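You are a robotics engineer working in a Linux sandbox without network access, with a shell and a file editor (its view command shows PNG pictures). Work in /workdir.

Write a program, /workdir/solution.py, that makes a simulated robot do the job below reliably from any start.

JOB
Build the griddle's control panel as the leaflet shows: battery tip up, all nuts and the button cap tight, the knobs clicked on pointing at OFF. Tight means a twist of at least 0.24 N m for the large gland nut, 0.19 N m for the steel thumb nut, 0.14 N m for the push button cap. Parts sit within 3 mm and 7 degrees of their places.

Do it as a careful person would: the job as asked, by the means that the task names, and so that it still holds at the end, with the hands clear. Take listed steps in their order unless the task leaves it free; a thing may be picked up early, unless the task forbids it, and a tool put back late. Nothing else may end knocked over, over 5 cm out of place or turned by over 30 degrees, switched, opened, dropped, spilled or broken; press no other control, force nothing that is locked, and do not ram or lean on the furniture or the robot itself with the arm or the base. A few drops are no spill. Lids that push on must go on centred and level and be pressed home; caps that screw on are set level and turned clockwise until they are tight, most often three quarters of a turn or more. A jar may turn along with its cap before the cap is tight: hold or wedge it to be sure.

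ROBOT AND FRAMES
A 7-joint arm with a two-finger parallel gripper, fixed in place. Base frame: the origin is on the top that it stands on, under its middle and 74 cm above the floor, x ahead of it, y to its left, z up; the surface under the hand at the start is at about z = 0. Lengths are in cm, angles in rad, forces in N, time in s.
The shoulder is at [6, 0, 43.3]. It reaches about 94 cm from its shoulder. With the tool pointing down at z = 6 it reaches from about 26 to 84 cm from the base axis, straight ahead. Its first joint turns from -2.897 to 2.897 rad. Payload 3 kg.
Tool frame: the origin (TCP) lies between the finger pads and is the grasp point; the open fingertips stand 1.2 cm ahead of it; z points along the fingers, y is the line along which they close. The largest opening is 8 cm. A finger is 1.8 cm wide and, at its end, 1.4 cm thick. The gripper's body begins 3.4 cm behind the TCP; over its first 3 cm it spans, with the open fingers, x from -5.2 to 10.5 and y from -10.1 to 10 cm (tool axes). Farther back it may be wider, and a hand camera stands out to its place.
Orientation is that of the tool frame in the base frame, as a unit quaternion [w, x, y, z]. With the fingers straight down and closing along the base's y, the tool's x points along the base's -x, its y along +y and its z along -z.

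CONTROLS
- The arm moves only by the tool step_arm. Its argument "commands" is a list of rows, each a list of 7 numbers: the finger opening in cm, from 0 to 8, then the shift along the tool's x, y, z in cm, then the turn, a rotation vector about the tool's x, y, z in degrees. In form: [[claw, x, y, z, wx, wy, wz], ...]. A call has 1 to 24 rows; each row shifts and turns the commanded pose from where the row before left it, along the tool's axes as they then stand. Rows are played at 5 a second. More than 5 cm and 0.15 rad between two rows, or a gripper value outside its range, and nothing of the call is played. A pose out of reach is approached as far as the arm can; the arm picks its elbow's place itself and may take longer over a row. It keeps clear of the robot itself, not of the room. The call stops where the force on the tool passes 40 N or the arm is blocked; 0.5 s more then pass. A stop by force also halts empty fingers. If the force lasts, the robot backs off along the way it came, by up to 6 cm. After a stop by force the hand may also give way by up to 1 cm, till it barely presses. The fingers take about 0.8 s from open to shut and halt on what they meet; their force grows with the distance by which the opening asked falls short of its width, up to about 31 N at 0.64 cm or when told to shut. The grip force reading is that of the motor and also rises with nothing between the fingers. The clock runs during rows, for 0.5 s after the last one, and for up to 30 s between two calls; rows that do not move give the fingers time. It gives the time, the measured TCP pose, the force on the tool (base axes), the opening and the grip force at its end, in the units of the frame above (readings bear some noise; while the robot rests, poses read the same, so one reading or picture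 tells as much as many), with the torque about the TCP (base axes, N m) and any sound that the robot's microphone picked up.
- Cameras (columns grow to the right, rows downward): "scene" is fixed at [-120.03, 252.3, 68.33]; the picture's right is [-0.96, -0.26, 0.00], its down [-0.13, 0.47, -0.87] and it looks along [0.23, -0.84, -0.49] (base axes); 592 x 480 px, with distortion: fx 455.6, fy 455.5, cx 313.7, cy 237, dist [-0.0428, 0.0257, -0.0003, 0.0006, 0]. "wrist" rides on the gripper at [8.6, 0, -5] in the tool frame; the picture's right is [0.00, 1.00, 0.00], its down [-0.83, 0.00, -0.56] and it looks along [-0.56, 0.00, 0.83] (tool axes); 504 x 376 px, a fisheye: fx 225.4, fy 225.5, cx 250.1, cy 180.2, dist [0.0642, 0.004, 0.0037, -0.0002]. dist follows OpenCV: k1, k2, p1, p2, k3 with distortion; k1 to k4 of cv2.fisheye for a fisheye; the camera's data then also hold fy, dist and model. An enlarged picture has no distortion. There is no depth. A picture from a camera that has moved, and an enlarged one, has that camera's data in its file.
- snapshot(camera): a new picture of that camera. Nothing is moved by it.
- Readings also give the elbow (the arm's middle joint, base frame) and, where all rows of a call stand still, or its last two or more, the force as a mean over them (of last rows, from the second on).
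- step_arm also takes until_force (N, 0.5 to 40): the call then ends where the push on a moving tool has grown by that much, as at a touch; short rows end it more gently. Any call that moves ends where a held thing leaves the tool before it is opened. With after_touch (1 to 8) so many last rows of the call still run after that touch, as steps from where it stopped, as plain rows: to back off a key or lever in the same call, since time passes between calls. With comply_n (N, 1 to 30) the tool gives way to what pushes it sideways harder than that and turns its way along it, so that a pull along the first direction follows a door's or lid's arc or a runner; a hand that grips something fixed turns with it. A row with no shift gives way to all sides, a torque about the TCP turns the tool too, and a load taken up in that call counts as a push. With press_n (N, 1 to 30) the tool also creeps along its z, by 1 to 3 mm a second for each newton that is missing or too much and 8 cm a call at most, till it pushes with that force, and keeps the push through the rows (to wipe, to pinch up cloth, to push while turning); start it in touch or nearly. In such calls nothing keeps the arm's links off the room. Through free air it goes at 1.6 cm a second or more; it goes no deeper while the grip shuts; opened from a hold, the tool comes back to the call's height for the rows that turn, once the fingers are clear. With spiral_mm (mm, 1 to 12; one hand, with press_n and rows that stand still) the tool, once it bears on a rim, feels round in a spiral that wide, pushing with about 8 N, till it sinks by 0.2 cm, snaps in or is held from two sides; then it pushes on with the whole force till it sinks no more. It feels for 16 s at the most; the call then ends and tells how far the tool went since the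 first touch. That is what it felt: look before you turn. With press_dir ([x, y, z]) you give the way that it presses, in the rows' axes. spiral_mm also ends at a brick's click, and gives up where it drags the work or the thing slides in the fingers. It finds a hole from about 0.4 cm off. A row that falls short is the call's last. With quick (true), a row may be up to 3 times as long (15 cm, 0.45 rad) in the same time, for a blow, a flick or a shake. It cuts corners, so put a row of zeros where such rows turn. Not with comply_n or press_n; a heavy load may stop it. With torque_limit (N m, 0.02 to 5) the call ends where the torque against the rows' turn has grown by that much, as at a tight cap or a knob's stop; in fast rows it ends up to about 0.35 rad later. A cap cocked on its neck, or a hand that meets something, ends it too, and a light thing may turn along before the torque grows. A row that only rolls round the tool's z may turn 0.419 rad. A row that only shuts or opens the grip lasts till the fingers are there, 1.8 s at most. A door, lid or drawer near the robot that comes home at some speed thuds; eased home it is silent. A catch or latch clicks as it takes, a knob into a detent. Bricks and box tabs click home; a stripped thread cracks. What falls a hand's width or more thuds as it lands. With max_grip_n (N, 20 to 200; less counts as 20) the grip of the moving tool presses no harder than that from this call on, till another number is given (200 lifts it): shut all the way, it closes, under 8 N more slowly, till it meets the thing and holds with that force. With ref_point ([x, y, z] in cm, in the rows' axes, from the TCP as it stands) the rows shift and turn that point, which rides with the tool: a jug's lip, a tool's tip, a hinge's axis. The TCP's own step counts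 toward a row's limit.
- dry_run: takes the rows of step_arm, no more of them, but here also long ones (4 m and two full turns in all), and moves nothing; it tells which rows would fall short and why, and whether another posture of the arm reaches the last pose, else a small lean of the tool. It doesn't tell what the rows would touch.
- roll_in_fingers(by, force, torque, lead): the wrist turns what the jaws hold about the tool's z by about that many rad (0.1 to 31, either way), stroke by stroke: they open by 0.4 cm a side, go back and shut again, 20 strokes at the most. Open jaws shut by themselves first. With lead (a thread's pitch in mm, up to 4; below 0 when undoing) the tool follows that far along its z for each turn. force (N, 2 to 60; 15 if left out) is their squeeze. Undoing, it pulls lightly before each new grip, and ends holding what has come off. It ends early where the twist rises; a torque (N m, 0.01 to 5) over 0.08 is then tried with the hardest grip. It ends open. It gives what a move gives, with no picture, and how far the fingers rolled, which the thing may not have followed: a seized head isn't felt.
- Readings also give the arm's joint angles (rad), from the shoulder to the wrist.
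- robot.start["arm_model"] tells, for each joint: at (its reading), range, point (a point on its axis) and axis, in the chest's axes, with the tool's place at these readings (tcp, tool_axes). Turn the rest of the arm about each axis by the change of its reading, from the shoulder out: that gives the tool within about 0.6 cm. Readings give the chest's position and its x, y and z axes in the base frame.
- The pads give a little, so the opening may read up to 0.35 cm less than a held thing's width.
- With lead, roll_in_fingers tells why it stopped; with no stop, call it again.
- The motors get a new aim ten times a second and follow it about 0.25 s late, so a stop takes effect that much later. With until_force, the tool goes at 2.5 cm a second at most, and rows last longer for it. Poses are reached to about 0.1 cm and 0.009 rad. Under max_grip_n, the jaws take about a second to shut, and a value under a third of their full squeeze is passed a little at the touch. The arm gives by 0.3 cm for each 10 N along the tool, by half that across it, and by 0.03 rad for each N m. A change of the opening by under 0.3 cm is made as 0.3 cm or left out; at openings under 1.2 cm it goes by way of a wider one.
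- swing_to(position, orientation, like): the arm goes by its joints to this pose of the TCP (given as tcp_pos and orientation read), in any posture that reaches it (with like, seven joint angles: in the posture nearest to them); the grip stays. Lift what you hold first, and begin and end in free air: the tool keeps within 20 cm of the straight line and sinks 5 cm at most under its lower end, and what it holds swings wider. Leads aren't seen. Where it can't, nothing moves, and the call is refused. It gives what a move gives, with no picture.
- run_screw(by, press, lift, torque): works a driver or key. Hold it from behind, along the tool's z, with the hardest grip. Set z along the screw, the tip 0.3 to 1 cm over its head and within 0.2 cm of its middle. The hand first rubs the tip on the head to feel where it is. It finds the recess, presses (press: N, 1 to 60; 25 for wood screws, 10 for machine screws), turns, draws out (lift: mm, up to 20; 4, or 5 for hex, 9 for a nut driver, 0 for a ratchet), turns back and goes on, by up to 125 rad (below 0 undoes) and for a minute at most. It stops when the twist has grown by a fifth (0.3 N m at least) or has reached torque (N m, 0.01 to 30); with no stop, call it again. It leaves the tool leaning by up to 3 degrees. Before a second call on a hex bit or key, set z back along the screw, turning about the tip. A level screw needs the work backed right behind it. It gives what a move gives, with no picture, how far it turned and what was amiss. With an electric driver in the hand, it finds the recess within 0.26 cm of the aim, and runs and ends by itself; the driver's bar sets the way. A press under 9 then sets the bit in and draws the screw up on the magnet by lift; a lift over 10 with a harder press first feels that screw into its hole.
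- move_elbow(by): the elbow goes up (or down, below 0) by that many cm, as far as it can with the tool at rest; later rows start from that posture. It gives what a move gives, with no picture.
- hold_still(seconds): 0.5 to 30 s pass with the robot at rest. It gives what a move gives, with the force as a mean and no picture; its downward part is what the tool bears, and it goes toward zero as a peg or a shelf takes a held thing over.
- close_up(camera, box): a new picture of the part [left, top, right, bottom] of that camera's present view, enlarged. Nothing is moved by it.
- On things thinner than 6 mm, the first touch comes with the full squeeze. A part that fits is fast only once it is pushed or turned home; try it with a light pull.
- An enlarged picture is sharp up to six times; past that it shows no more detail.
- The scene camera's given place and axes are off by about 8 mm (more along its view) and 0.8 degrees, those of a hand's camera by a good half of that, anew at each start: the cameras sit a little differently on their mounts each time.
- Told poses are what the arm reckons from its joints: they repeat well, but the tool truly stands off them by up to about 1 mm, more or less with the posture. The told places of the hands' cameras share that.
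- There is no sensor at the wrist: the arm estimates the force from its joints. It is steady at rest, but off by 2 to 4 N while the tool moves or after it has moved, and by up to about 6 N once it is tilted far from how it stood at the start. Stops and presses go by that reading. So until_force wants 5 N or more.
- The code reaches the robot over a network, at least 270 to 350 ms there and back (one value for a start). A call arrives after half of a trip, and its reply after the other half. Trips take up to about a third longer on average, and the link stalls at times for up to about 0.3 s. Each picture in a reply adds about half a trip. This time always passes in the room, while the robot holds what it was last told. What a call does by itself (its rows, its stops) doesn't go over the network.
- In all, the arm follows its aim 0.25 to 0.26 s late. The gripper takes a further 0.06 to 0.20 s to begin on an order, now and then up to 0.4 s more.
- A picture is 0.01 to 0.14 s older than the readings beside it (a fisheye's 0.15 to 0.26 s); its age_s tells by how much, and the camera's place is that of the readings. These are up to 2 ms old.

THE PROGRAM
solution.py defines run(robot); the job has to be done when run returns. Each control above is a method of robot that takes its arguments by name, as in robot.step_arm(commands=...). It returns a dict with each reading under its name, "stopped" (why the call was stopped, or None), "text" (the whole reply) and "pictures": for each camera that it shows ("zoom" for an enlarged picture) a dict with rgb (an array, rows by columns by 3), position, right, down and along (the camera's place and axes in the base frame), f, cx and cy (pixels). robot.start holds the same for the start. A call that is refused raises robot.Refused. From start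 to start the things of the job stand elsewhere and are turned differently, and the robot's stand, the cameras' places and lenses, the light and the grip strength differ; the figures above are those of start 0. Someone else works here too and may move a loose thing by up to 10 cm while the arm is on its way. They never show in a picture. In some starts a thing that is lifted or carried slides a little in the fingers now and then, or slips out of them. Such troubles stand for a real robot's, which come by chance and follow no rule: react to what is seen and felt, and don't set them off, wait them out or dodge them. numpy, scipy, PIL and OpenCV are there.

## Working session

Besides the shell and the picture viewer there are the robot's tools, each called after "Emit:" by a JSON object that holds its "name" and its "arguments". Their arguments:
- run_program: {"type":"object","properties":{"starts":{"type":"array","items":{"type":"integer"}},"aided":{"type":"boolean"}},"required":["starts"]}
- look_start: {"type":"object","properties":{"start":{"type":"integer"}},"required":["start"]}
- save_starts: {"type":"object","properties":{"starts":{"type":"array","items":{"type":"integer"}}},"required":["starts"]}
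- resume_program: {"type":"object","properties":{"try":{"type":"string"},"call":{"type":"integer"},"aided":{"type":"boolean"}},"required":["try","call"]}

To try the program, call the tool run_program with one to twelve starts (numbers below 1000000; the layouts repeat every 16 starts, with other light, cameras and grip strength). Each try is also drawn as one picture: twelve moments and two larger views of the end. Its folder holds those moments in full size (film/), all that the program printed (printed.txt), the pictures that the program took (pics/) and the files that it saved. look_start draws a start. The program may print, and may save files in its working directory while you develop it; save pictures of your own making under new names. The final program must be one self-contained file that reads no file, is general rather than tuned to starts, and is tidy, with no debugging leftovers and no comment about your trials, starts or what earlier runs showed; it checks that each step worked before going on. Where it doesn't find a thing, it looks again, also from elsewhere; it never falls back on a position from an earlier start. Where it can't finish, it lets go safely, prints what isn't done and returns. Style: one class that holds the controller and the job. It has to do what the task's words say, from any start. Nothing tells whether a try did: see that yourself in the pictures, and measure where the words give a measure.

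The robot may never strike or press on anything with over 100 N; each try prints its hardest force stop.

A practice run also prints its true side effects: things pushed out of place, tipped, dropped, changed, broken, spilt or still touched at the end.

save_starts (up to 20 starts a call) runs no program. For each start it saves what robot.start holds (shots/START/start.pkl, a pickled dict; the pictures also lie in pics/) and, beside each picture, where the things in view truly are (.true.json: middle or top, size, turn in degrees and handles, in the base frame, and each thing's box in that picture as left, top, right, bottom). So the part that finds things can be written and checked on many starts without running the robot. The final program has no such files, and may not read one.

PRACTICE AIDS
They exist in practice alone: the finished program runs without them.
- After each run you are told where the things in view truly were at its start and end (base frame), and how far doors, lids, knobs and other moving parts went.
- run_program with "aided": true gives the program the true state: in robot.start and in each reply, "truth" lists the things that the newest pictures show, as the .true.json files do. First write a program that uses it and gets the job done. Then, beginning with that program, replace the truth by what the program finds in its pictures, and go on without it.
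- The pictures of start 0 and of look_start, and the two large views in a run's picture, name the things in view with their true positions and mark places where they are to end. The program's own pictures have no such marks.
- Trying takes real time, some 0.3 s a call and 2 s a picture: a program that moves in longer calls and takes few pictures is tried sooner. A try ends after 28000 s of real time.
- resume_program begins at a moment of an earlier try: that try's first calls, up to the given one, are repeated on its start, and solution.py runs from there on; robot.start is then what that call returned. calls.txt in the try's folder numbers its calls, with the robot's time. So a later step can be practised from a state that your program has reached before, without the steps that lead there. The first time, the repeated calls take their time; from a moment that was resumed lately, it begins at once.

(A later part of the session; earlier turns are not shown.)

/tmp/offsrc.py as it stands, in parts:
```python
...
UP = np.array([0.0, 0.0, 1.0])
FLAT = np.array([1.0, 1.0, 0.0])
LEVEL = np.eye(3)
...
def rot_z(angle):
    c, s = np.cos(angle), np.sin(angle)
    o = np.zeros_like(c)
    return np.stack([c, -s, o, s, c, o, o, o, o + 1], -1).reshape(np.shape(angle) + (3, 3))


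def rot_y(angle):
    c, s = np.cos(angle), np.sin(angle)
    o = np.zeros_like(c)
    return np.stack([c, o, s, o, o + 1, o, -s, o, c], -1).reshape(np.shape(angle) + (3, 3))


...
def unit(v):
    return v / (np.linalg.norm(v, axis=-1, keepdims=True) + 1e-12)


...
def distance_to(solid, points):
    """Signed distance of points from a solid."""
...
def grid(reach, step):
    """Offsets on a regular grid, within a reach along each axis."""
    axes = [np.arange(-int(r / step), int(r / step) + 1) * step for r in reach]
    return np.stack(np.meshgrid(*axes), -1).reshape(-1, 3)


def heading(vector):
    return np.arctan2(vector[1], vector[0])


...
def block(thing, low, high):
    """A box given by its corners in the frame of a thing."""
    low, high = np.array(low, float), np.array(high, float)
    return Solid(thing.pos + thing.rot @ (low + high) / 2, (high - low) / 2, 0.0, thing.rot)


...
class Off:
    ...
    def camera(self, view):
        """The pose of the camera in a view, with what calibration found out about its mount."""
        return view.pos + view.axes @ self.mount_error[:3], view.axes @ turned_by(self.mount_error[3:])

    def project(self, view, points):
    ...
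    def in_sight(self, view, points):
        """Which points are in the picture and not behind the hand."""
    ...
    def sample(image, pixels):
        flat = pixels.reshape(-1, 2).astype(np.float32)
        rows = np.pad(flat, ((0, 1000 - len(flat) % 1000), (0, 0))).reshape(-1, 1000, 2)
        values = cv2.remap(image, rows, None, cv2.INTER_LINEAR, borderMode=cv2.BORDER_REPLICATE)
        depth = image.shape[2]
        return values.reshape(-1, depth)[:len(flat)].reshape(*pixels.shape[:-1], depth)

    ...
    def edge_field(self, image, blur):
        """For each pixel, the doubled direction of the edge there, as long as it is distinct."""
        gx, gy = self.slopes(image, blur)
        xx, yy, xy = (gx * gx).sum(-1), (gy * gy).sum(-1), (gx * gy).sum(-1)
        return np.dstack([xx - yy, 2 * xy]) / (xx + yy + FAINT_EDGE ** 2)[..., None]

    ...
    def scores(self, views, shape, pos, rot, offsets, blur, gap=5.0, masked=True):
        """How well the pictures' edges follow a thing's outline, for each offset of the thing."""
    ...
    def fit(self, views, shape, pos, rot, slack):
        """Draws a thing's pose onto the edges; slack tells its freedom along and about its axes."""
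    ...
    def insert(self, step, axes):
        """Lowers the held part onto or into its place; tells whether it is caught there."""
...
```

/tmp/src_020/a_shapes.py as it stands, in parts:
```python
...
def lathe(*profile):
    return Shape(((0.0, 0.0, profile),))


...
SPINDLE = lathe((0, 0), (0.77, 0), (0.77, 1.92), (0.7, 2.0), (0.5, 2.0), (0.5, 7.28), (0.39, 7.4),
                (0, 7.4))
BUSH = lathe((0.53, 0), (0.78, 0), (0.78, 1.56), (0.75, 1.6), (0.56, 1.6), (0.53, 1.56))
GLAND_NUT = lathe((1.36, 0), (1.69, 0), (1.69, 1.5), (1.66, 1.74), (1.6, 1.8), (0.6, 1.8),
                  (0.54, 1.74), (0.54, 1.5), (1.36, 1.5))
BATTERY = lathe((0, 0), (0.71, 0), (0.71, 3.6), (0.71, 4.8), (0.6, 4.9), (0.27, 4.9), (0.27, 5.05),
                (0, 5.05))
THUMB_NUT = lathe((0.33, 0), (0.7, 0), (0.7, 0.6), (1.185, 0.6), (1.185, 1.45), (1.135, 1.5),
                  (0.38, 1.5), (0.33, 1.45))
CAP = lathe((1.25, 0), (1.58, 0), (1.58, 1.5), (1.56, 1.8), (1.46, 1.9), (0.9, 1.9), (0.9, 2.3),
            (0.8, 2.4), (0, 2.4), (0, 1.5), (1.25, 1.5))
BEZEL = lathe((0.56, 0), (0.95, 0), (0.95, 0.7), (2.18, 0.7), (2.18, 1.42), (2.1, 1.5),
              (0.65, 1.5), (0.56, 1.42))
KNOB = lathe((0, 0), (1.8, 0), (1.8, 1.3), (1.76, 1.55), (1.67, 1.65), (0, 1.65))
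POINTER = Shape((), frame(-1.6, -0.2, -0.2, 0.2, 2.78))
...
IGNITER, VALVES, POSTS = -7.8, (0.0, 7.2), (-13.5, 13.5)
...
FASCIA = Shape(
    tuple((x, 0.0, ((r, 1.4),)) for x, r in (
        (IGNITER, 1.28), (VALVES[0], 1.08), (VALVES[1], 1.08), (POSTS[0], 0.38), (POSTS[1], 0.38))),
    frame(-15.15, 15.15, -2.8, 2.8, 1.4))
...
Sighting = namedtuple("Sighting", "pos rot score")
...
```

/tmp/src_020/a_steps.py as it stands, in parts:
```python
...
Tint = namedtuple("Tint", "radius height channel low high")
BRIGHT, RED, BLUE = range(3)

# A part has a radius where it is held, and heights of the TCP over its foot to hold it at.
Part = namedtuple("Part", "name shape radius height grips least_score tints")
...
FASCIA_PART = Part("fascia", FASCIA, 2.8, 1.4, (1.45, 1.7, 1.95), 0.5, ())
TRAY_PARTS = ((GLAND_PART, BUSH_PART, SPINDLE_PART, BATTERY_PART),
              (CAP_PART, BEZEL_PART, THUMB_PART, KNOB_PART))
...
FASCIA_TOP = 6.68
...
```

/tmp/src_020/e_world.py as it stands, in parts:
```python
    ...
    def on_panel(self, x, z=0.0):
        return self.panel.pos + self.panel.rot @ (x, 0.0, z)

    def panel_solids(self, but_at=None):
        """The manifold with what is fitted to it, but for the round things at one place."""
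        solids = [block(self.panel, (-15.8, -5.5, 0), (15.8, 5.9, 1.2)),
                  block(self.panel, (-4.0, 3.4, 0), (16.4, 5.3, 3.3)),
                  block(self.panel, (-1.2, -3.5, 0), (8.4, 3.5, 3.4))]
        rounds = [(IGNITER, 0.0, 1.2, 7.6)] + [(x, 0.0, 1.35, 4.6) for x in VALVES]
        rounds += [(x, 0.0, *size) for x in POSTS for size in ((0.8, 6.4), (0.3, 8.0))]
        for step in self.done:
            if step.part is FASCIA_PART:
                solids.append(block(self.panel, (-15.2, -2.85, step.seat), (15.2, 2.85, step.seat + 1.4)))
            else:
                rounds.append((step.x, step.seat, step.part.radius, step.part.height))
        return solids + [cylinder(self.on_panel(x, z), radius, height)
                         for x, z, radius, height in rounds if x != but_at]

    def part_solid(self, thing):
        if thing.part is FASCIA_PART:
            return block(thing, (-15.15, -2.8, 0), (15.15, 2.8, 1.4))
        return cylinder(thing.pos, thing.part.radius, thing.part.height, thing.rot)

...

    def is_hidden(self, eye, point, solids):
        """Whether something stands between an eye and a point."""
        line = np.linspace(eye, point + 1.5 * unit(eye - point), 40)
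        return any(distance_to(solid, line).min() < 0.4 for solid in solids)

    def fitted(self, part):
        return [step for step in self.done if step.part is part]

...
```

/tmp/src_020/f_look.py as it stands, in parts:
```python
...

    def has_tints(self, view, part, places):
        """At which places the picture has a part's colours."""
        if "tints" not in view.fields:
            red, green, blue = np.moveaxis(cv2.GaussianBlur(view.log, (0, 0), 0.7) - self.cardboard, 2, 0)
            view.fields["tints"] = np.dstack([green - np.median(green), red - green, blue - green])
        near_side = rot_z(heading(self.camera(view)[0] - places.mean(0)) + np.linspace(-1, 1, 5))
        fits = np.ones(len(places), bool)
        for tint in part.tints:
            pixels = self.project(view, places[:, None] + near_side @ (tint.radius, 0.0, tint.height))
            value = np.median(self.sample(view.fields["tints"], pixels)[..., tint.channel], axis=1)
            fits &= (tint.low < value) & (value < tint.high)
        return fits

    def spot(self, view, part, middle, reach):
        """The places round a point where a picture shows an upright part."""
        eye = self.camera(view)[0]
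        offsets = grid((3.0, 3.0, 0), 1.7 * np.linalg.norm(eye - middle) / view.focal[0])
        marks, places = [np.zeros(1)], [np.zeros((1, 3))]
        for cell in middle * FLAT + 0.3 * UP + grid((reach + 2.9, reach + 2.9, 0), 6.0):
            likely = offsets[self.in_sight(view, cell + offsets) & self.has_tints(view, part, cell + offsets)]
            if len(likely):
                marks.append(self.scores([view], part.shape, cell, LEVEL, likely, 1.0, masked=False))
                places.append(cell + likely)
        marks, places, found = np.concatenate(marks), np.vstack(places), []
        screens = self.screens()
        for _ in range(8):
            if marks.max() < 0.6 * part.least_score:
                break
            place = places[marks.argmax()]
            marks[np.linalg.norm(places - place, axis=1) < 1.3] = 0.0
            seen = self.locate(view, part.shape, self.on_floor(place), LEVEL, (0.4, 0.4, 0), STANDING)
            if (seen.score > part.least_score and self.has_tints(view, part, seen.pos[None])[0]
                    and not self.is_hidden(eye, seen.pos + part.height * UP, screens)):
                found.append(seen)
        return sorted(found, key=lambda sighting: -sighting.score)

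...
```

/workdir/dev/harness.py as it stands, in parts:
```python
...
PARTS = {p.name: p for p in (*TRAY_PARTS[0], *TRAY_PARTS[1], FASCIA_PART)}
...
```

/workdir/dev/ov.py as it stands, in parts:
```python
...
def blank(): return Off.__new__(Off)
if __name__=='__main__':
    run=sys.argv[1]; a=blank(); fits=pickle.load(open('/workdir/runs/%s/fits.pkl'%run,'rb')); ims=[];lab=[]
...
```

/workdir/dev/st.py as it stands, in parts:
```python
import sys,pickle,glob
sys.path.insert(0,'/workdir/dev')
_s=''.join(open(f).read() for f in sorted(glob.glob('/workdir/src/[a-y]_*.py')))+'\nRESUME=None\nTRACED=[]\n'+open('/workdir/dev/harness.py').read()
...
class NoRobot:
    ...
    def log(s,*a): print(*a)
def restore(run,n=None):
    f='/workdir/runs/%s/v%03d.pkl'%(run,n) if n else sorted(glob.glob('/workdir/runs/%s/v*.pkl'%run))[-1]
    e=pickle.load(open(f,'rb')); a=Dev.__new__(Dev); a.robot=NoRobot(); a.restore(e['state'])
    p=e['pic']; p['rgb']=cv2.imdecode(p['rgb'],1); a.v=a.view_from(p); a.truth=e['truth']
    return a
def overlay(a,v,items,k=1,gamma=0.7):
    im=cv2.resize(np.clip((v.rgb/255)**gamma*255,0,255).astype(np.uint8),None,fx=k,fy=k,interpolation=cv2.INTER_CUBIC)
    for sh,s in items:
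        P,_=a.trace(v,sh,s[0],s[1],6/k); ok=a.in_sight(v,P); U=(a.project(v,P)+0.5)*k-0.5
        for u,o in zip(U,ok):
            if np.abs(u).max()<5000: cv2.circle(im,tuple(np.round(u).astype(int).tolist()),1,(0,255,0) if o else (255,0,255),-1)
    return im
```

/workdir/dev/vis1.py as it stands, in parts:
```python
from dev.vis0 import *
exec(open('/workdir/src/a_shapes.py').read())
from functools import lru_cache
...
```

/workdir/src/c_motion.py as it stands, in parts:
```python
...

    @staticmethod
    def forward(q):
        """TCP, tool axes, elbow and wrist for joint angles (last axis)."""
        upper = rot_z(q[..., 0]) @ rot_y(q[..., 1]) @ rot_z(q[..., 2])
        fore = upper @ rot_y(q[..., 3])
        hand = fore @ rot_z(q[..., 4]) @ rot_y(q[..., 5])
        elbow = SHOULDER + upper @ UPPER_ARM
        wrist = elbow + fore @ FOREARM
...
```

View /workdir/m.png

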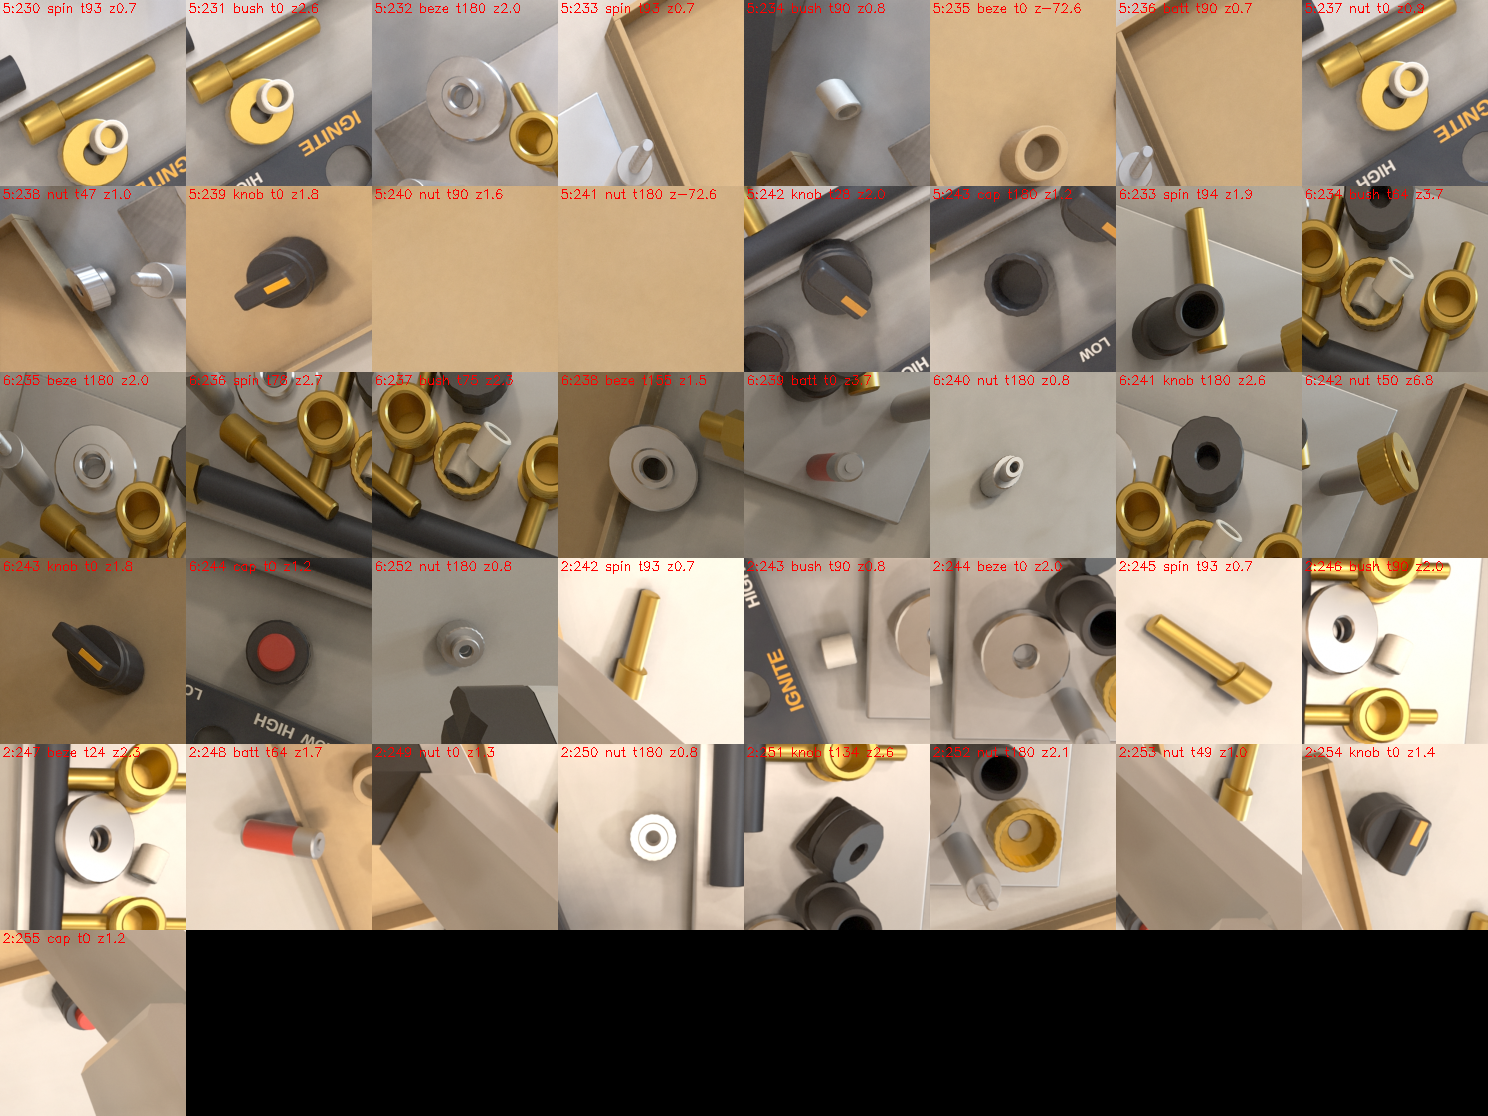

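```bash
cd /workdir; python - <<'E'
p='src/a_steps.py'; s=open(p).read()
a=s.index("# A part has a radius"); b=s.index("TRAY_PARTS =")
s=s[:a]+'''# A part has a radius where it is held, and heights of the TCP over its foot to hold it at. Its
# tints show where it stands upright, its hues however it lies. Fallen, it is held at its waist.
Part = namedtuple("Part", "name shape radius height grips waist least_score tints hues")
SPINDLE_PART = Part("valve spindle", SPINDLE, 0.5, 7.4, (6.4,), 4.9, 0.35,
                    (Tint(0.2, 5.5, BLUE, -9, -0.2),),
                    (Tint(0.3, 1.0, BLUE, -9, 0.0), Tint(0.3, 6.0, BLUE, -9, 0.0)))
BUSH_PART = Part("seal bush", BUSH, 0.78, 1.6, (2.2, 2.45), 0.9, 0.5,
                 (Tint(0.66, 1.6, BRIGHT, 0.1, 9), Tint(0.66, 1.6, BLUE, 0.17, 9)),
                 (Tint(0.6, 0.8, BRIGHT, -0.6, 9), Tint(0.6, 0.8, BLUE, 0.1, 9)))
GLAND_PART = Part("gland nut", GLAND_NUT, 1.68, 1.8, (2.25, 2.6), 0.9, 0.68,
                  (Tint(1.1, 1.8, BLUE, -9, 0.18), Tint(0.2, 1.8, BRIGHT, -9, -0.3)),
                  (Tint(1.3, 0.9, BLUE, -9, 0.1),))
BATTERY_PART = Part("battery", BATTERY, 0.71, 5.05, (4.6,), 3.6, 0.33,
                    (Tint(0.7, 2.4, RED, 0.25, 9),), (Tint(0.4, 0.8, RED, 0.25, 9),))
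THUMB_PART = Part("thumb nut", THUMB_NUT, 1.17, 1.5, (1.6, 2.3), 1.05, 0.72,
                  (Tint(0.75, 1.5, BLUE, 0.15, 9),), (Tint(0.9, 1.05, BLUE, 0.05, 9),))
CAP_PART = Part("button cap", CAP, 1.58, 2.4, (1.8, 2.3), 0.9, 0.58,
                (Tint(0.5, 2.4, RED, 0.4, 9), Tint(1.25, 1.9, BLUE, 0.1, 9)),
                (Tint(1.3, 0.9, BRIGHT, -9, -0.2),))
BEZEL_PART = Part("bezel", BEZEL, 2.16, 1.5, (2.0, 2.3), 1.1, 0.55,
                  (Tint(1.4, 1.5, BLUE, 0.1, 9),), (Tint(1.6, 1.1, BLUE, 0.05, 9),))
KNOB_PART = Part("knob", KNOB, 1.79, 2.8, (1.7, 2.3), 0.8, 0.45,
                 (Tint(1.3, 1.65, BRIGHT, -9, -0.2), Tint(1.3, 1.65, BLUE, 0.1, 9)),
                 (Tint(1.4, 0.8, BRIGHT, -9, -0.2), Tint(0.4, 2.2, BRIGHT, -9, -0.2)))
FASCIA_PART = Part("fascia", FASCIA, 2.8, 1.4, (1.45, 1.7, 1.95), 0.7, 0.5, (), ())
'''+s[b:]
open(p,'w').write(s)
p='src/a_shapes.py'; s=open(p).read()
s=s.replace("KNOB = lathe((0, 0), (1.8, 0), (1.8, 1.3), (1.76, 1.55), (1.67, 1.65), (0, 1.65))",
"KNOB = lathe((0.55, 0), (1.8, 0), (1.8, 1.3), (1.76, 1.55), (1.67, 1.65), (0, 1.65), (0, 1.25),\n             (0.55, 1.25))")
open(p,'w').write(s)
p='src/e_world.py'; s=open(p).read()
s=s.replace('''                  block(self.panel, (-4.0, 3.4, 0), (16.4, 5.3, 3.3)),
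                  block(self.panel, (-1.2, -3.5, 0), (8.4, 3.5, 3.4))]
''','''                  block(self.panel, (-4.0, 3.4, 0), (16.4, 5.3, 3.3))]
        solids += [block(self.panel, (x - 0.6, -3.5, 0), (x + 0.6, 3.5, 3.1)) for x in VALVES]
''')
open(p,'w').write(s)
p='src/f_look.py'; s=open(p).read()
a=s.index("    def has_tints("); b=s.index("    def spot(")
s=s[:a]+'''    def shows(self, view, tint, points):
        """Whether a picture has a tint at most of the points along the last but one axis."""
        if "tints" not in view.fields:
            red, green, blue = np.moveaxis(cv2.GaussianBlur(view.log, (0, 0), 0.7) - self.cardboard, 2, 0)
            view.fields["tints"] = np.dstack([green - np.median(green), red - green, blue - green])
        values = self.sample(view.fields["tints"], self.project(view, points))
        value = np.median(values[..., tint.channel], axis=-1)
        return (tint.low < value) & (value < tint.high)

    def has_tints(self, view, part, places):
        """At which places the picture has the colours of an upright part."""
        near_side = rot_z(heading(self.camera(view)[0] - places.mean(0)) + np.linspace(-1, 1, 5))
        return np.all([self.shows(view, tint, places[:, None] + near_side @ (tint.radius, 0.0, tint.height))
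                       for tint in part.tints], axis=0)

'''+s[b:]
open(p,'w').write(s)
open('src/f_search.py','w').write('''
    # ------------------------------------------------------------------ looking for a fallen part

    @staticmethod
    def attitudes(part, step):
        """Axes for the ways in which a part may lie, with tilts a step apart."""
        lever = part.height / 2 + 0.3 * part.radius
        return [rot_z(yaw) @ rot_y(tilt) for tilt in np.arange(0.0, 3.15, step)
                for yaw in np.linspace(0, 2 * np.pi, int(12 * lever * np.sin(tilt)) + 2)[1:]]

    @staticmethod
    def reduced(view, factor):
        rgb = cv2.resize(view.rgb, None, fx=1 / factor, fy=1 / factor, interpolation=cv2.INTER_AREA)
        return view._replace(rgb=rgb, log=np.log(rgb + 12.0), focal=view.focal / factor,
                             centre=(view.centre + 0.5) / factor - 0.5, fields={})

    def has_hues(self, view, part, places, axes):
        """At which places the picture has the colours of a part that lies with these axes."""
        ring = axes @ rot_z(np.arange(7) * 0.9)
        return np.all([self.shows(view, hue, places[:, None] + ring @ (hue.radius, 0.0, hue.height))
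                       for hue in part.hues], axis=0)

    def match(self, view, part, middle, offsets, step):
        """For each attitude of a part, its best sighting with its middle at an offset from a point."""
        found = []
        for axes in self.attitudes(part, step):
            foot = middle - axes[:, 2] * part.height / 2
            likely = offsets[self.has_hues(view, part, foot + offsets, axes)]
            if len(likely):
                marks = self.scores([view], part.shape, foot, axes, likely, 1.0, 3.0, masked=False)
                found.append(Sighting(foot + likely[marks.argmax()], axes, marks.max()))
        return sorted(found, key=lambda sighting: -sighting.score)

    def lie_of(self, view, part, middle, reach):
        """How a part lies with its middle near a point, from an enlarged picture."""
        pixel = np.linalg.norm(self.camera(view)[0] - middle) / view.focal[0]
        views = [self.reduced(view, max(size / pixel, 1.0)) for size in (0.09, 0.045, 0.025)]
        guesses = self.match(views[0], part, middle, grid((reach, reach, 0), 0.13), np.pi / 8)
        best, tried = Sighting(middle, LEVEL, 0.0), []
        for seen in guesses:
            if len(tried) < 8 and all(seen.rot[:, 2] @ axis < 0.85 for axis in tried):
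                tried.append(seen.rot[:, 2])
                for picture in views:
                    seen = self.fit([picture], part.shape, *seen[:2], (0.5, 0.5, 0.5, 0.2, 0.2, 0))
                if seen.score > best.score and self.has_hues(views[0], part, seen.pos[None], seen.rot)[0]:
                    best = seen
        return best

    def suspects(self, view, part, middle):
        """The points round a middle where a picture shows something like a part that is not known."""
        eye = self.camera(view)[0]
        screens = self.screens() + [self.part_solid(thing) for thing in self.loose]
        cells = list(middle * FLAT + (0.7 + min(part.radius, part.height / 2)) * UP + grid((18, 18, 0), 4.5))
        if self.fitted(FASCIA_PART):
            cells += [self.on_panel(x, FASCIA_TOP + part.radius) for x in np.arange(-14, 15, 4)]
        busy = np.linalg.norm(self.edge_field(view.log, 1.0), axis=2)
        busy = cv2.GaussianBlur(busy, (0, 0), part.radius * view.focal[0] / eye[2])[..., None]
        found = []
        for cell in cells:
            offsets = grid((2.3, 2.3, 0), 1.7 * np.linalg.norm(eye - cell) / view.focal[0])
            offsets = offsets[self.in_sight(view, cell + offsets)
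                              & (self.sample(busy, self.project(view, cell + offsets))[:, 0] > 0.04)]
            offsets = offsets[~self.is_hidden(eye, cell + offsets, screens, -0.1)] if len(offsets) else offsets
            if len(offsets):
                found += self.match(view, part, cell, offsets, np.pi / 4)[:1]
        found.sort(key=lambda sighting: -sighting.score)
        return [(seen.pos + seen.rot[:, 2] * part.height / 2, seen.score) for seen in found]
''')
p='src/e_world.py'; s=open(p).read()
a=s.index("    def is_hidden("); b=s.index("    def fitted(")
s=s[:a]+'''    @staticmethod
    def is_hidden(eye, points, solids, margin=0.4):
        """Whether something stands between an eye and a point, or each of many."""
        lines = np.linspace(eye + 0 * points, points + 1.5 * unit(eye - points), 40)
        return np.any([distance_to(solid, lines).min(0) < margin for solid in solids], axis=0)

'''+s[b:]
open(p,'w').write(s)
E
cat > dev/fall.py <<'E'
"""offline test of the search for fallen parts"""
import sys,time; sys.path.insert(0,'/workdir/dev')
from st import *
from multiprocessing import Pool
def part_of(name): return [p for p in PARTS.values() if p.name in name or (p is CAP_PART and 'cap' in name)][0]
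def cases(kind):
    for s in (5,6,12,2):
        run='021_start%d'%s; Z=[]
        for l in open('/workdir/runs/%s/log.txt'%run):
            if l.startswith('ZOOM'):
                t=eval(l[l.index('{'):]); Z.append(t)
                if kind=='ZOOM' and t['centre'][2]>0: yield run,int(l.split()[1]),t
            if l.startswith('CLOSE') and kind=='CLOSE':
                m=np.array(l[l.index('[')+1:l.index(']')].split(),float); t=min(Z,key=lambda t:np.linalg.norm(t['centre']-m))
                if t['centre'][2]>0: yield run,int(l.split()[1]),t
def one(c):
    run,n,t=c; a=restore(run,n); a.robot.log=lambda *x:None; part=part_of(t['name']); m=np.array(t['centre']); t0=time.process_time()
    if not a.in_sight(a.v,m[None])[0]: return None
    seen=a.lie_of(a.v,part,m+(0.2,-0.2,0),0.6); c=seen.pos+seen.rot[:,2]*part.height/2; tilt=np.degrees(np.arccos(np.clip(seen.rot[2,2],-1,1)))
    im=overlay(a,a.v,[(part.shape,seen)]); im=cv2.resize(im,(186,186),interpolation=cv2.INTER_AREA)
    cv2.putText(im,'%s:%d t%s>%.0f s%.2f'%(run[9:],n,t['tilt'],tilt,seen.score),(2,12),0,0.42,(255,0,0),1)
    return '%s:%d %-8s t%3d>%3.0f s%.2f d%s %.0fs'%(run[9:],n,part.name[:8],t['tilt'],tilt,seen.score,(c-m).round(1),time.process_time()-t0),im
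if __name__=='__main__':
    with Pool(2) as p: R=[r for r in p.map(one,list(cases(sys.argv[1]))) if r]
    L=[r[0] for r in sorted(R,key=lambda r:r[0].split()[1])]
    for i in range(0,len(L),2): print(' | '.join(x.ljust(58) for x in L[i:i+2]))
    ims=[r[1] for r in R]
    while len(ims)%8: ims.append(ims[0]*0)
    cv2.imwrite('/workdir/m.png',np.vstack([np.hstack(ims[i:i+8]) for i in range(0,len(ims),8)])[...,::-1])
E
OMP_NUM_THREADS=1 python dev/fall.py CLOSE
```

```text
5:264 battery  t 90>159 s0.46 d[ 0.7  0.1 -0. ] 1s         | 6:268 battery  t  0>  0 s0.00 d[ 0.2 -0.2  2.5] 0s        
2:285 battery  t 64>134 s0.70 d[ 0.5 -0.3 -0.6] 1s         | 5:259 bezel    t180>176 s0.69 d[-0.  -0.1 -0.2] 1s        
6:260 bezel    t180>165 s0.59 d[-0.   0.  -0.3] 1s         | 6:266 bezel    t155> 25 s0.72 d[-0.3  0.  -0.4] 1s        
2:271 bezel    t  0>  2 s0.67 d[ 0.   0.2 -0.1] 1s         | 2:278 bezel    t 24> 21 s0.84 d[-0.   0.1 -0.4] 1s        
5:280 button c t180>162 s0.74 d[ 0.4 -0.1 -0.3] 1s         | 6:278 button c t  0>  6 s0.79 d[ 0.  -0.1  0.1] 1s        
2:300 button c t  0>  6 s0.84 d[0.1 0.1 0.2] 1s            | 5:266 gland nu t  0>  1 s0.64 d[ 0.1 -0.   0.1] 1s        
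5:275 gland nu t 90> 89 s0.67 d[ 0.1 -0.  -0.1] 1s         | 6:274 gland nu t 50> 49 s0.90 d[-0.1 -0.  -0.1] 1s        
2:287 gland nu t  0> 11 s0.87 d[ 0.1  0.2 -0.1] 1s         | 2:294 gland nu t180>178 s0.85 d[-0.   0.1 -0.2] 1s        
5:271 knob     t  0>  3 s0.69 d[ 0.1 -0.1 -0. ] 1s         | 5:278 knob     t 28>  7 s0.47 d[-0.  0. -0.] 1s           
6:272 knob     t180>179 s0.88 d[ 0.   0.  -0.3] 1s         | 6:276 knob     t  0>  8 s0.63 d[ 0.  -0.1 -0. ] 1s        
2:292 knob     t134>134 s0.82 d[-0.   0.1 -0.2] 1s         | 2:298 knob     t  0>  9 s0.73 d[-0.   0.1 -0. ] 1s        
5:256 seal bus t  0>178 s0.96 d[ 0.1 -0.   0.5] 1s         | 6:258 seal bus t 64> 63 s0.86 d[-0.1 -0.   0. ] 1s        
6:264 seal bus t 75> 76 s0.62 d[-0.1 -0.   0.2] 1s         | 2:269 seal bus t 90> 80 s0.77 d[0.1 0.1 0. ] 1s           
2:276 seal bus t 90> 91 s0.68 d[ 0.   0.1 -0.1] 1s         | 5:268 thumb nu t 47> 46 s0.68 d[ 0.1 -0.1  0.2] 1s        
6:270 thumb nu t180>156 s0.48 d[ 0.1 -0.   0.2] 1s         | 2:290 thumb nu t180> 11 s0.55 d[ 0.2  0.2 -0.9] 1s        
2:296 thumb nu t 49> 49 s0.66 d[-0.  0.  0.] 1s            | 5:254 valve sp t 93> 92 s0.73 d[ 0.1 -0.  -0.2] 1s        
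5:262 valve sp t 93> 93 s0.74 d[ 0.1 -0.  -0. ] 1s         | 6:256 valve sp t 94>100 s0.67 d[-0.   0.1 -0.1] 1s        
6:262 valve sp t 78> 88 s0.57 d[ 0.1 -0.1 -0.4] 1s         | 2:267 valve sp t 93> 99 s0.70 d[ 0.1  0.2 -0.4] 1s        
2:274 valve sp t 93> 92 s0.74 d[ 0.   0.1 -0.2] 1s        
```

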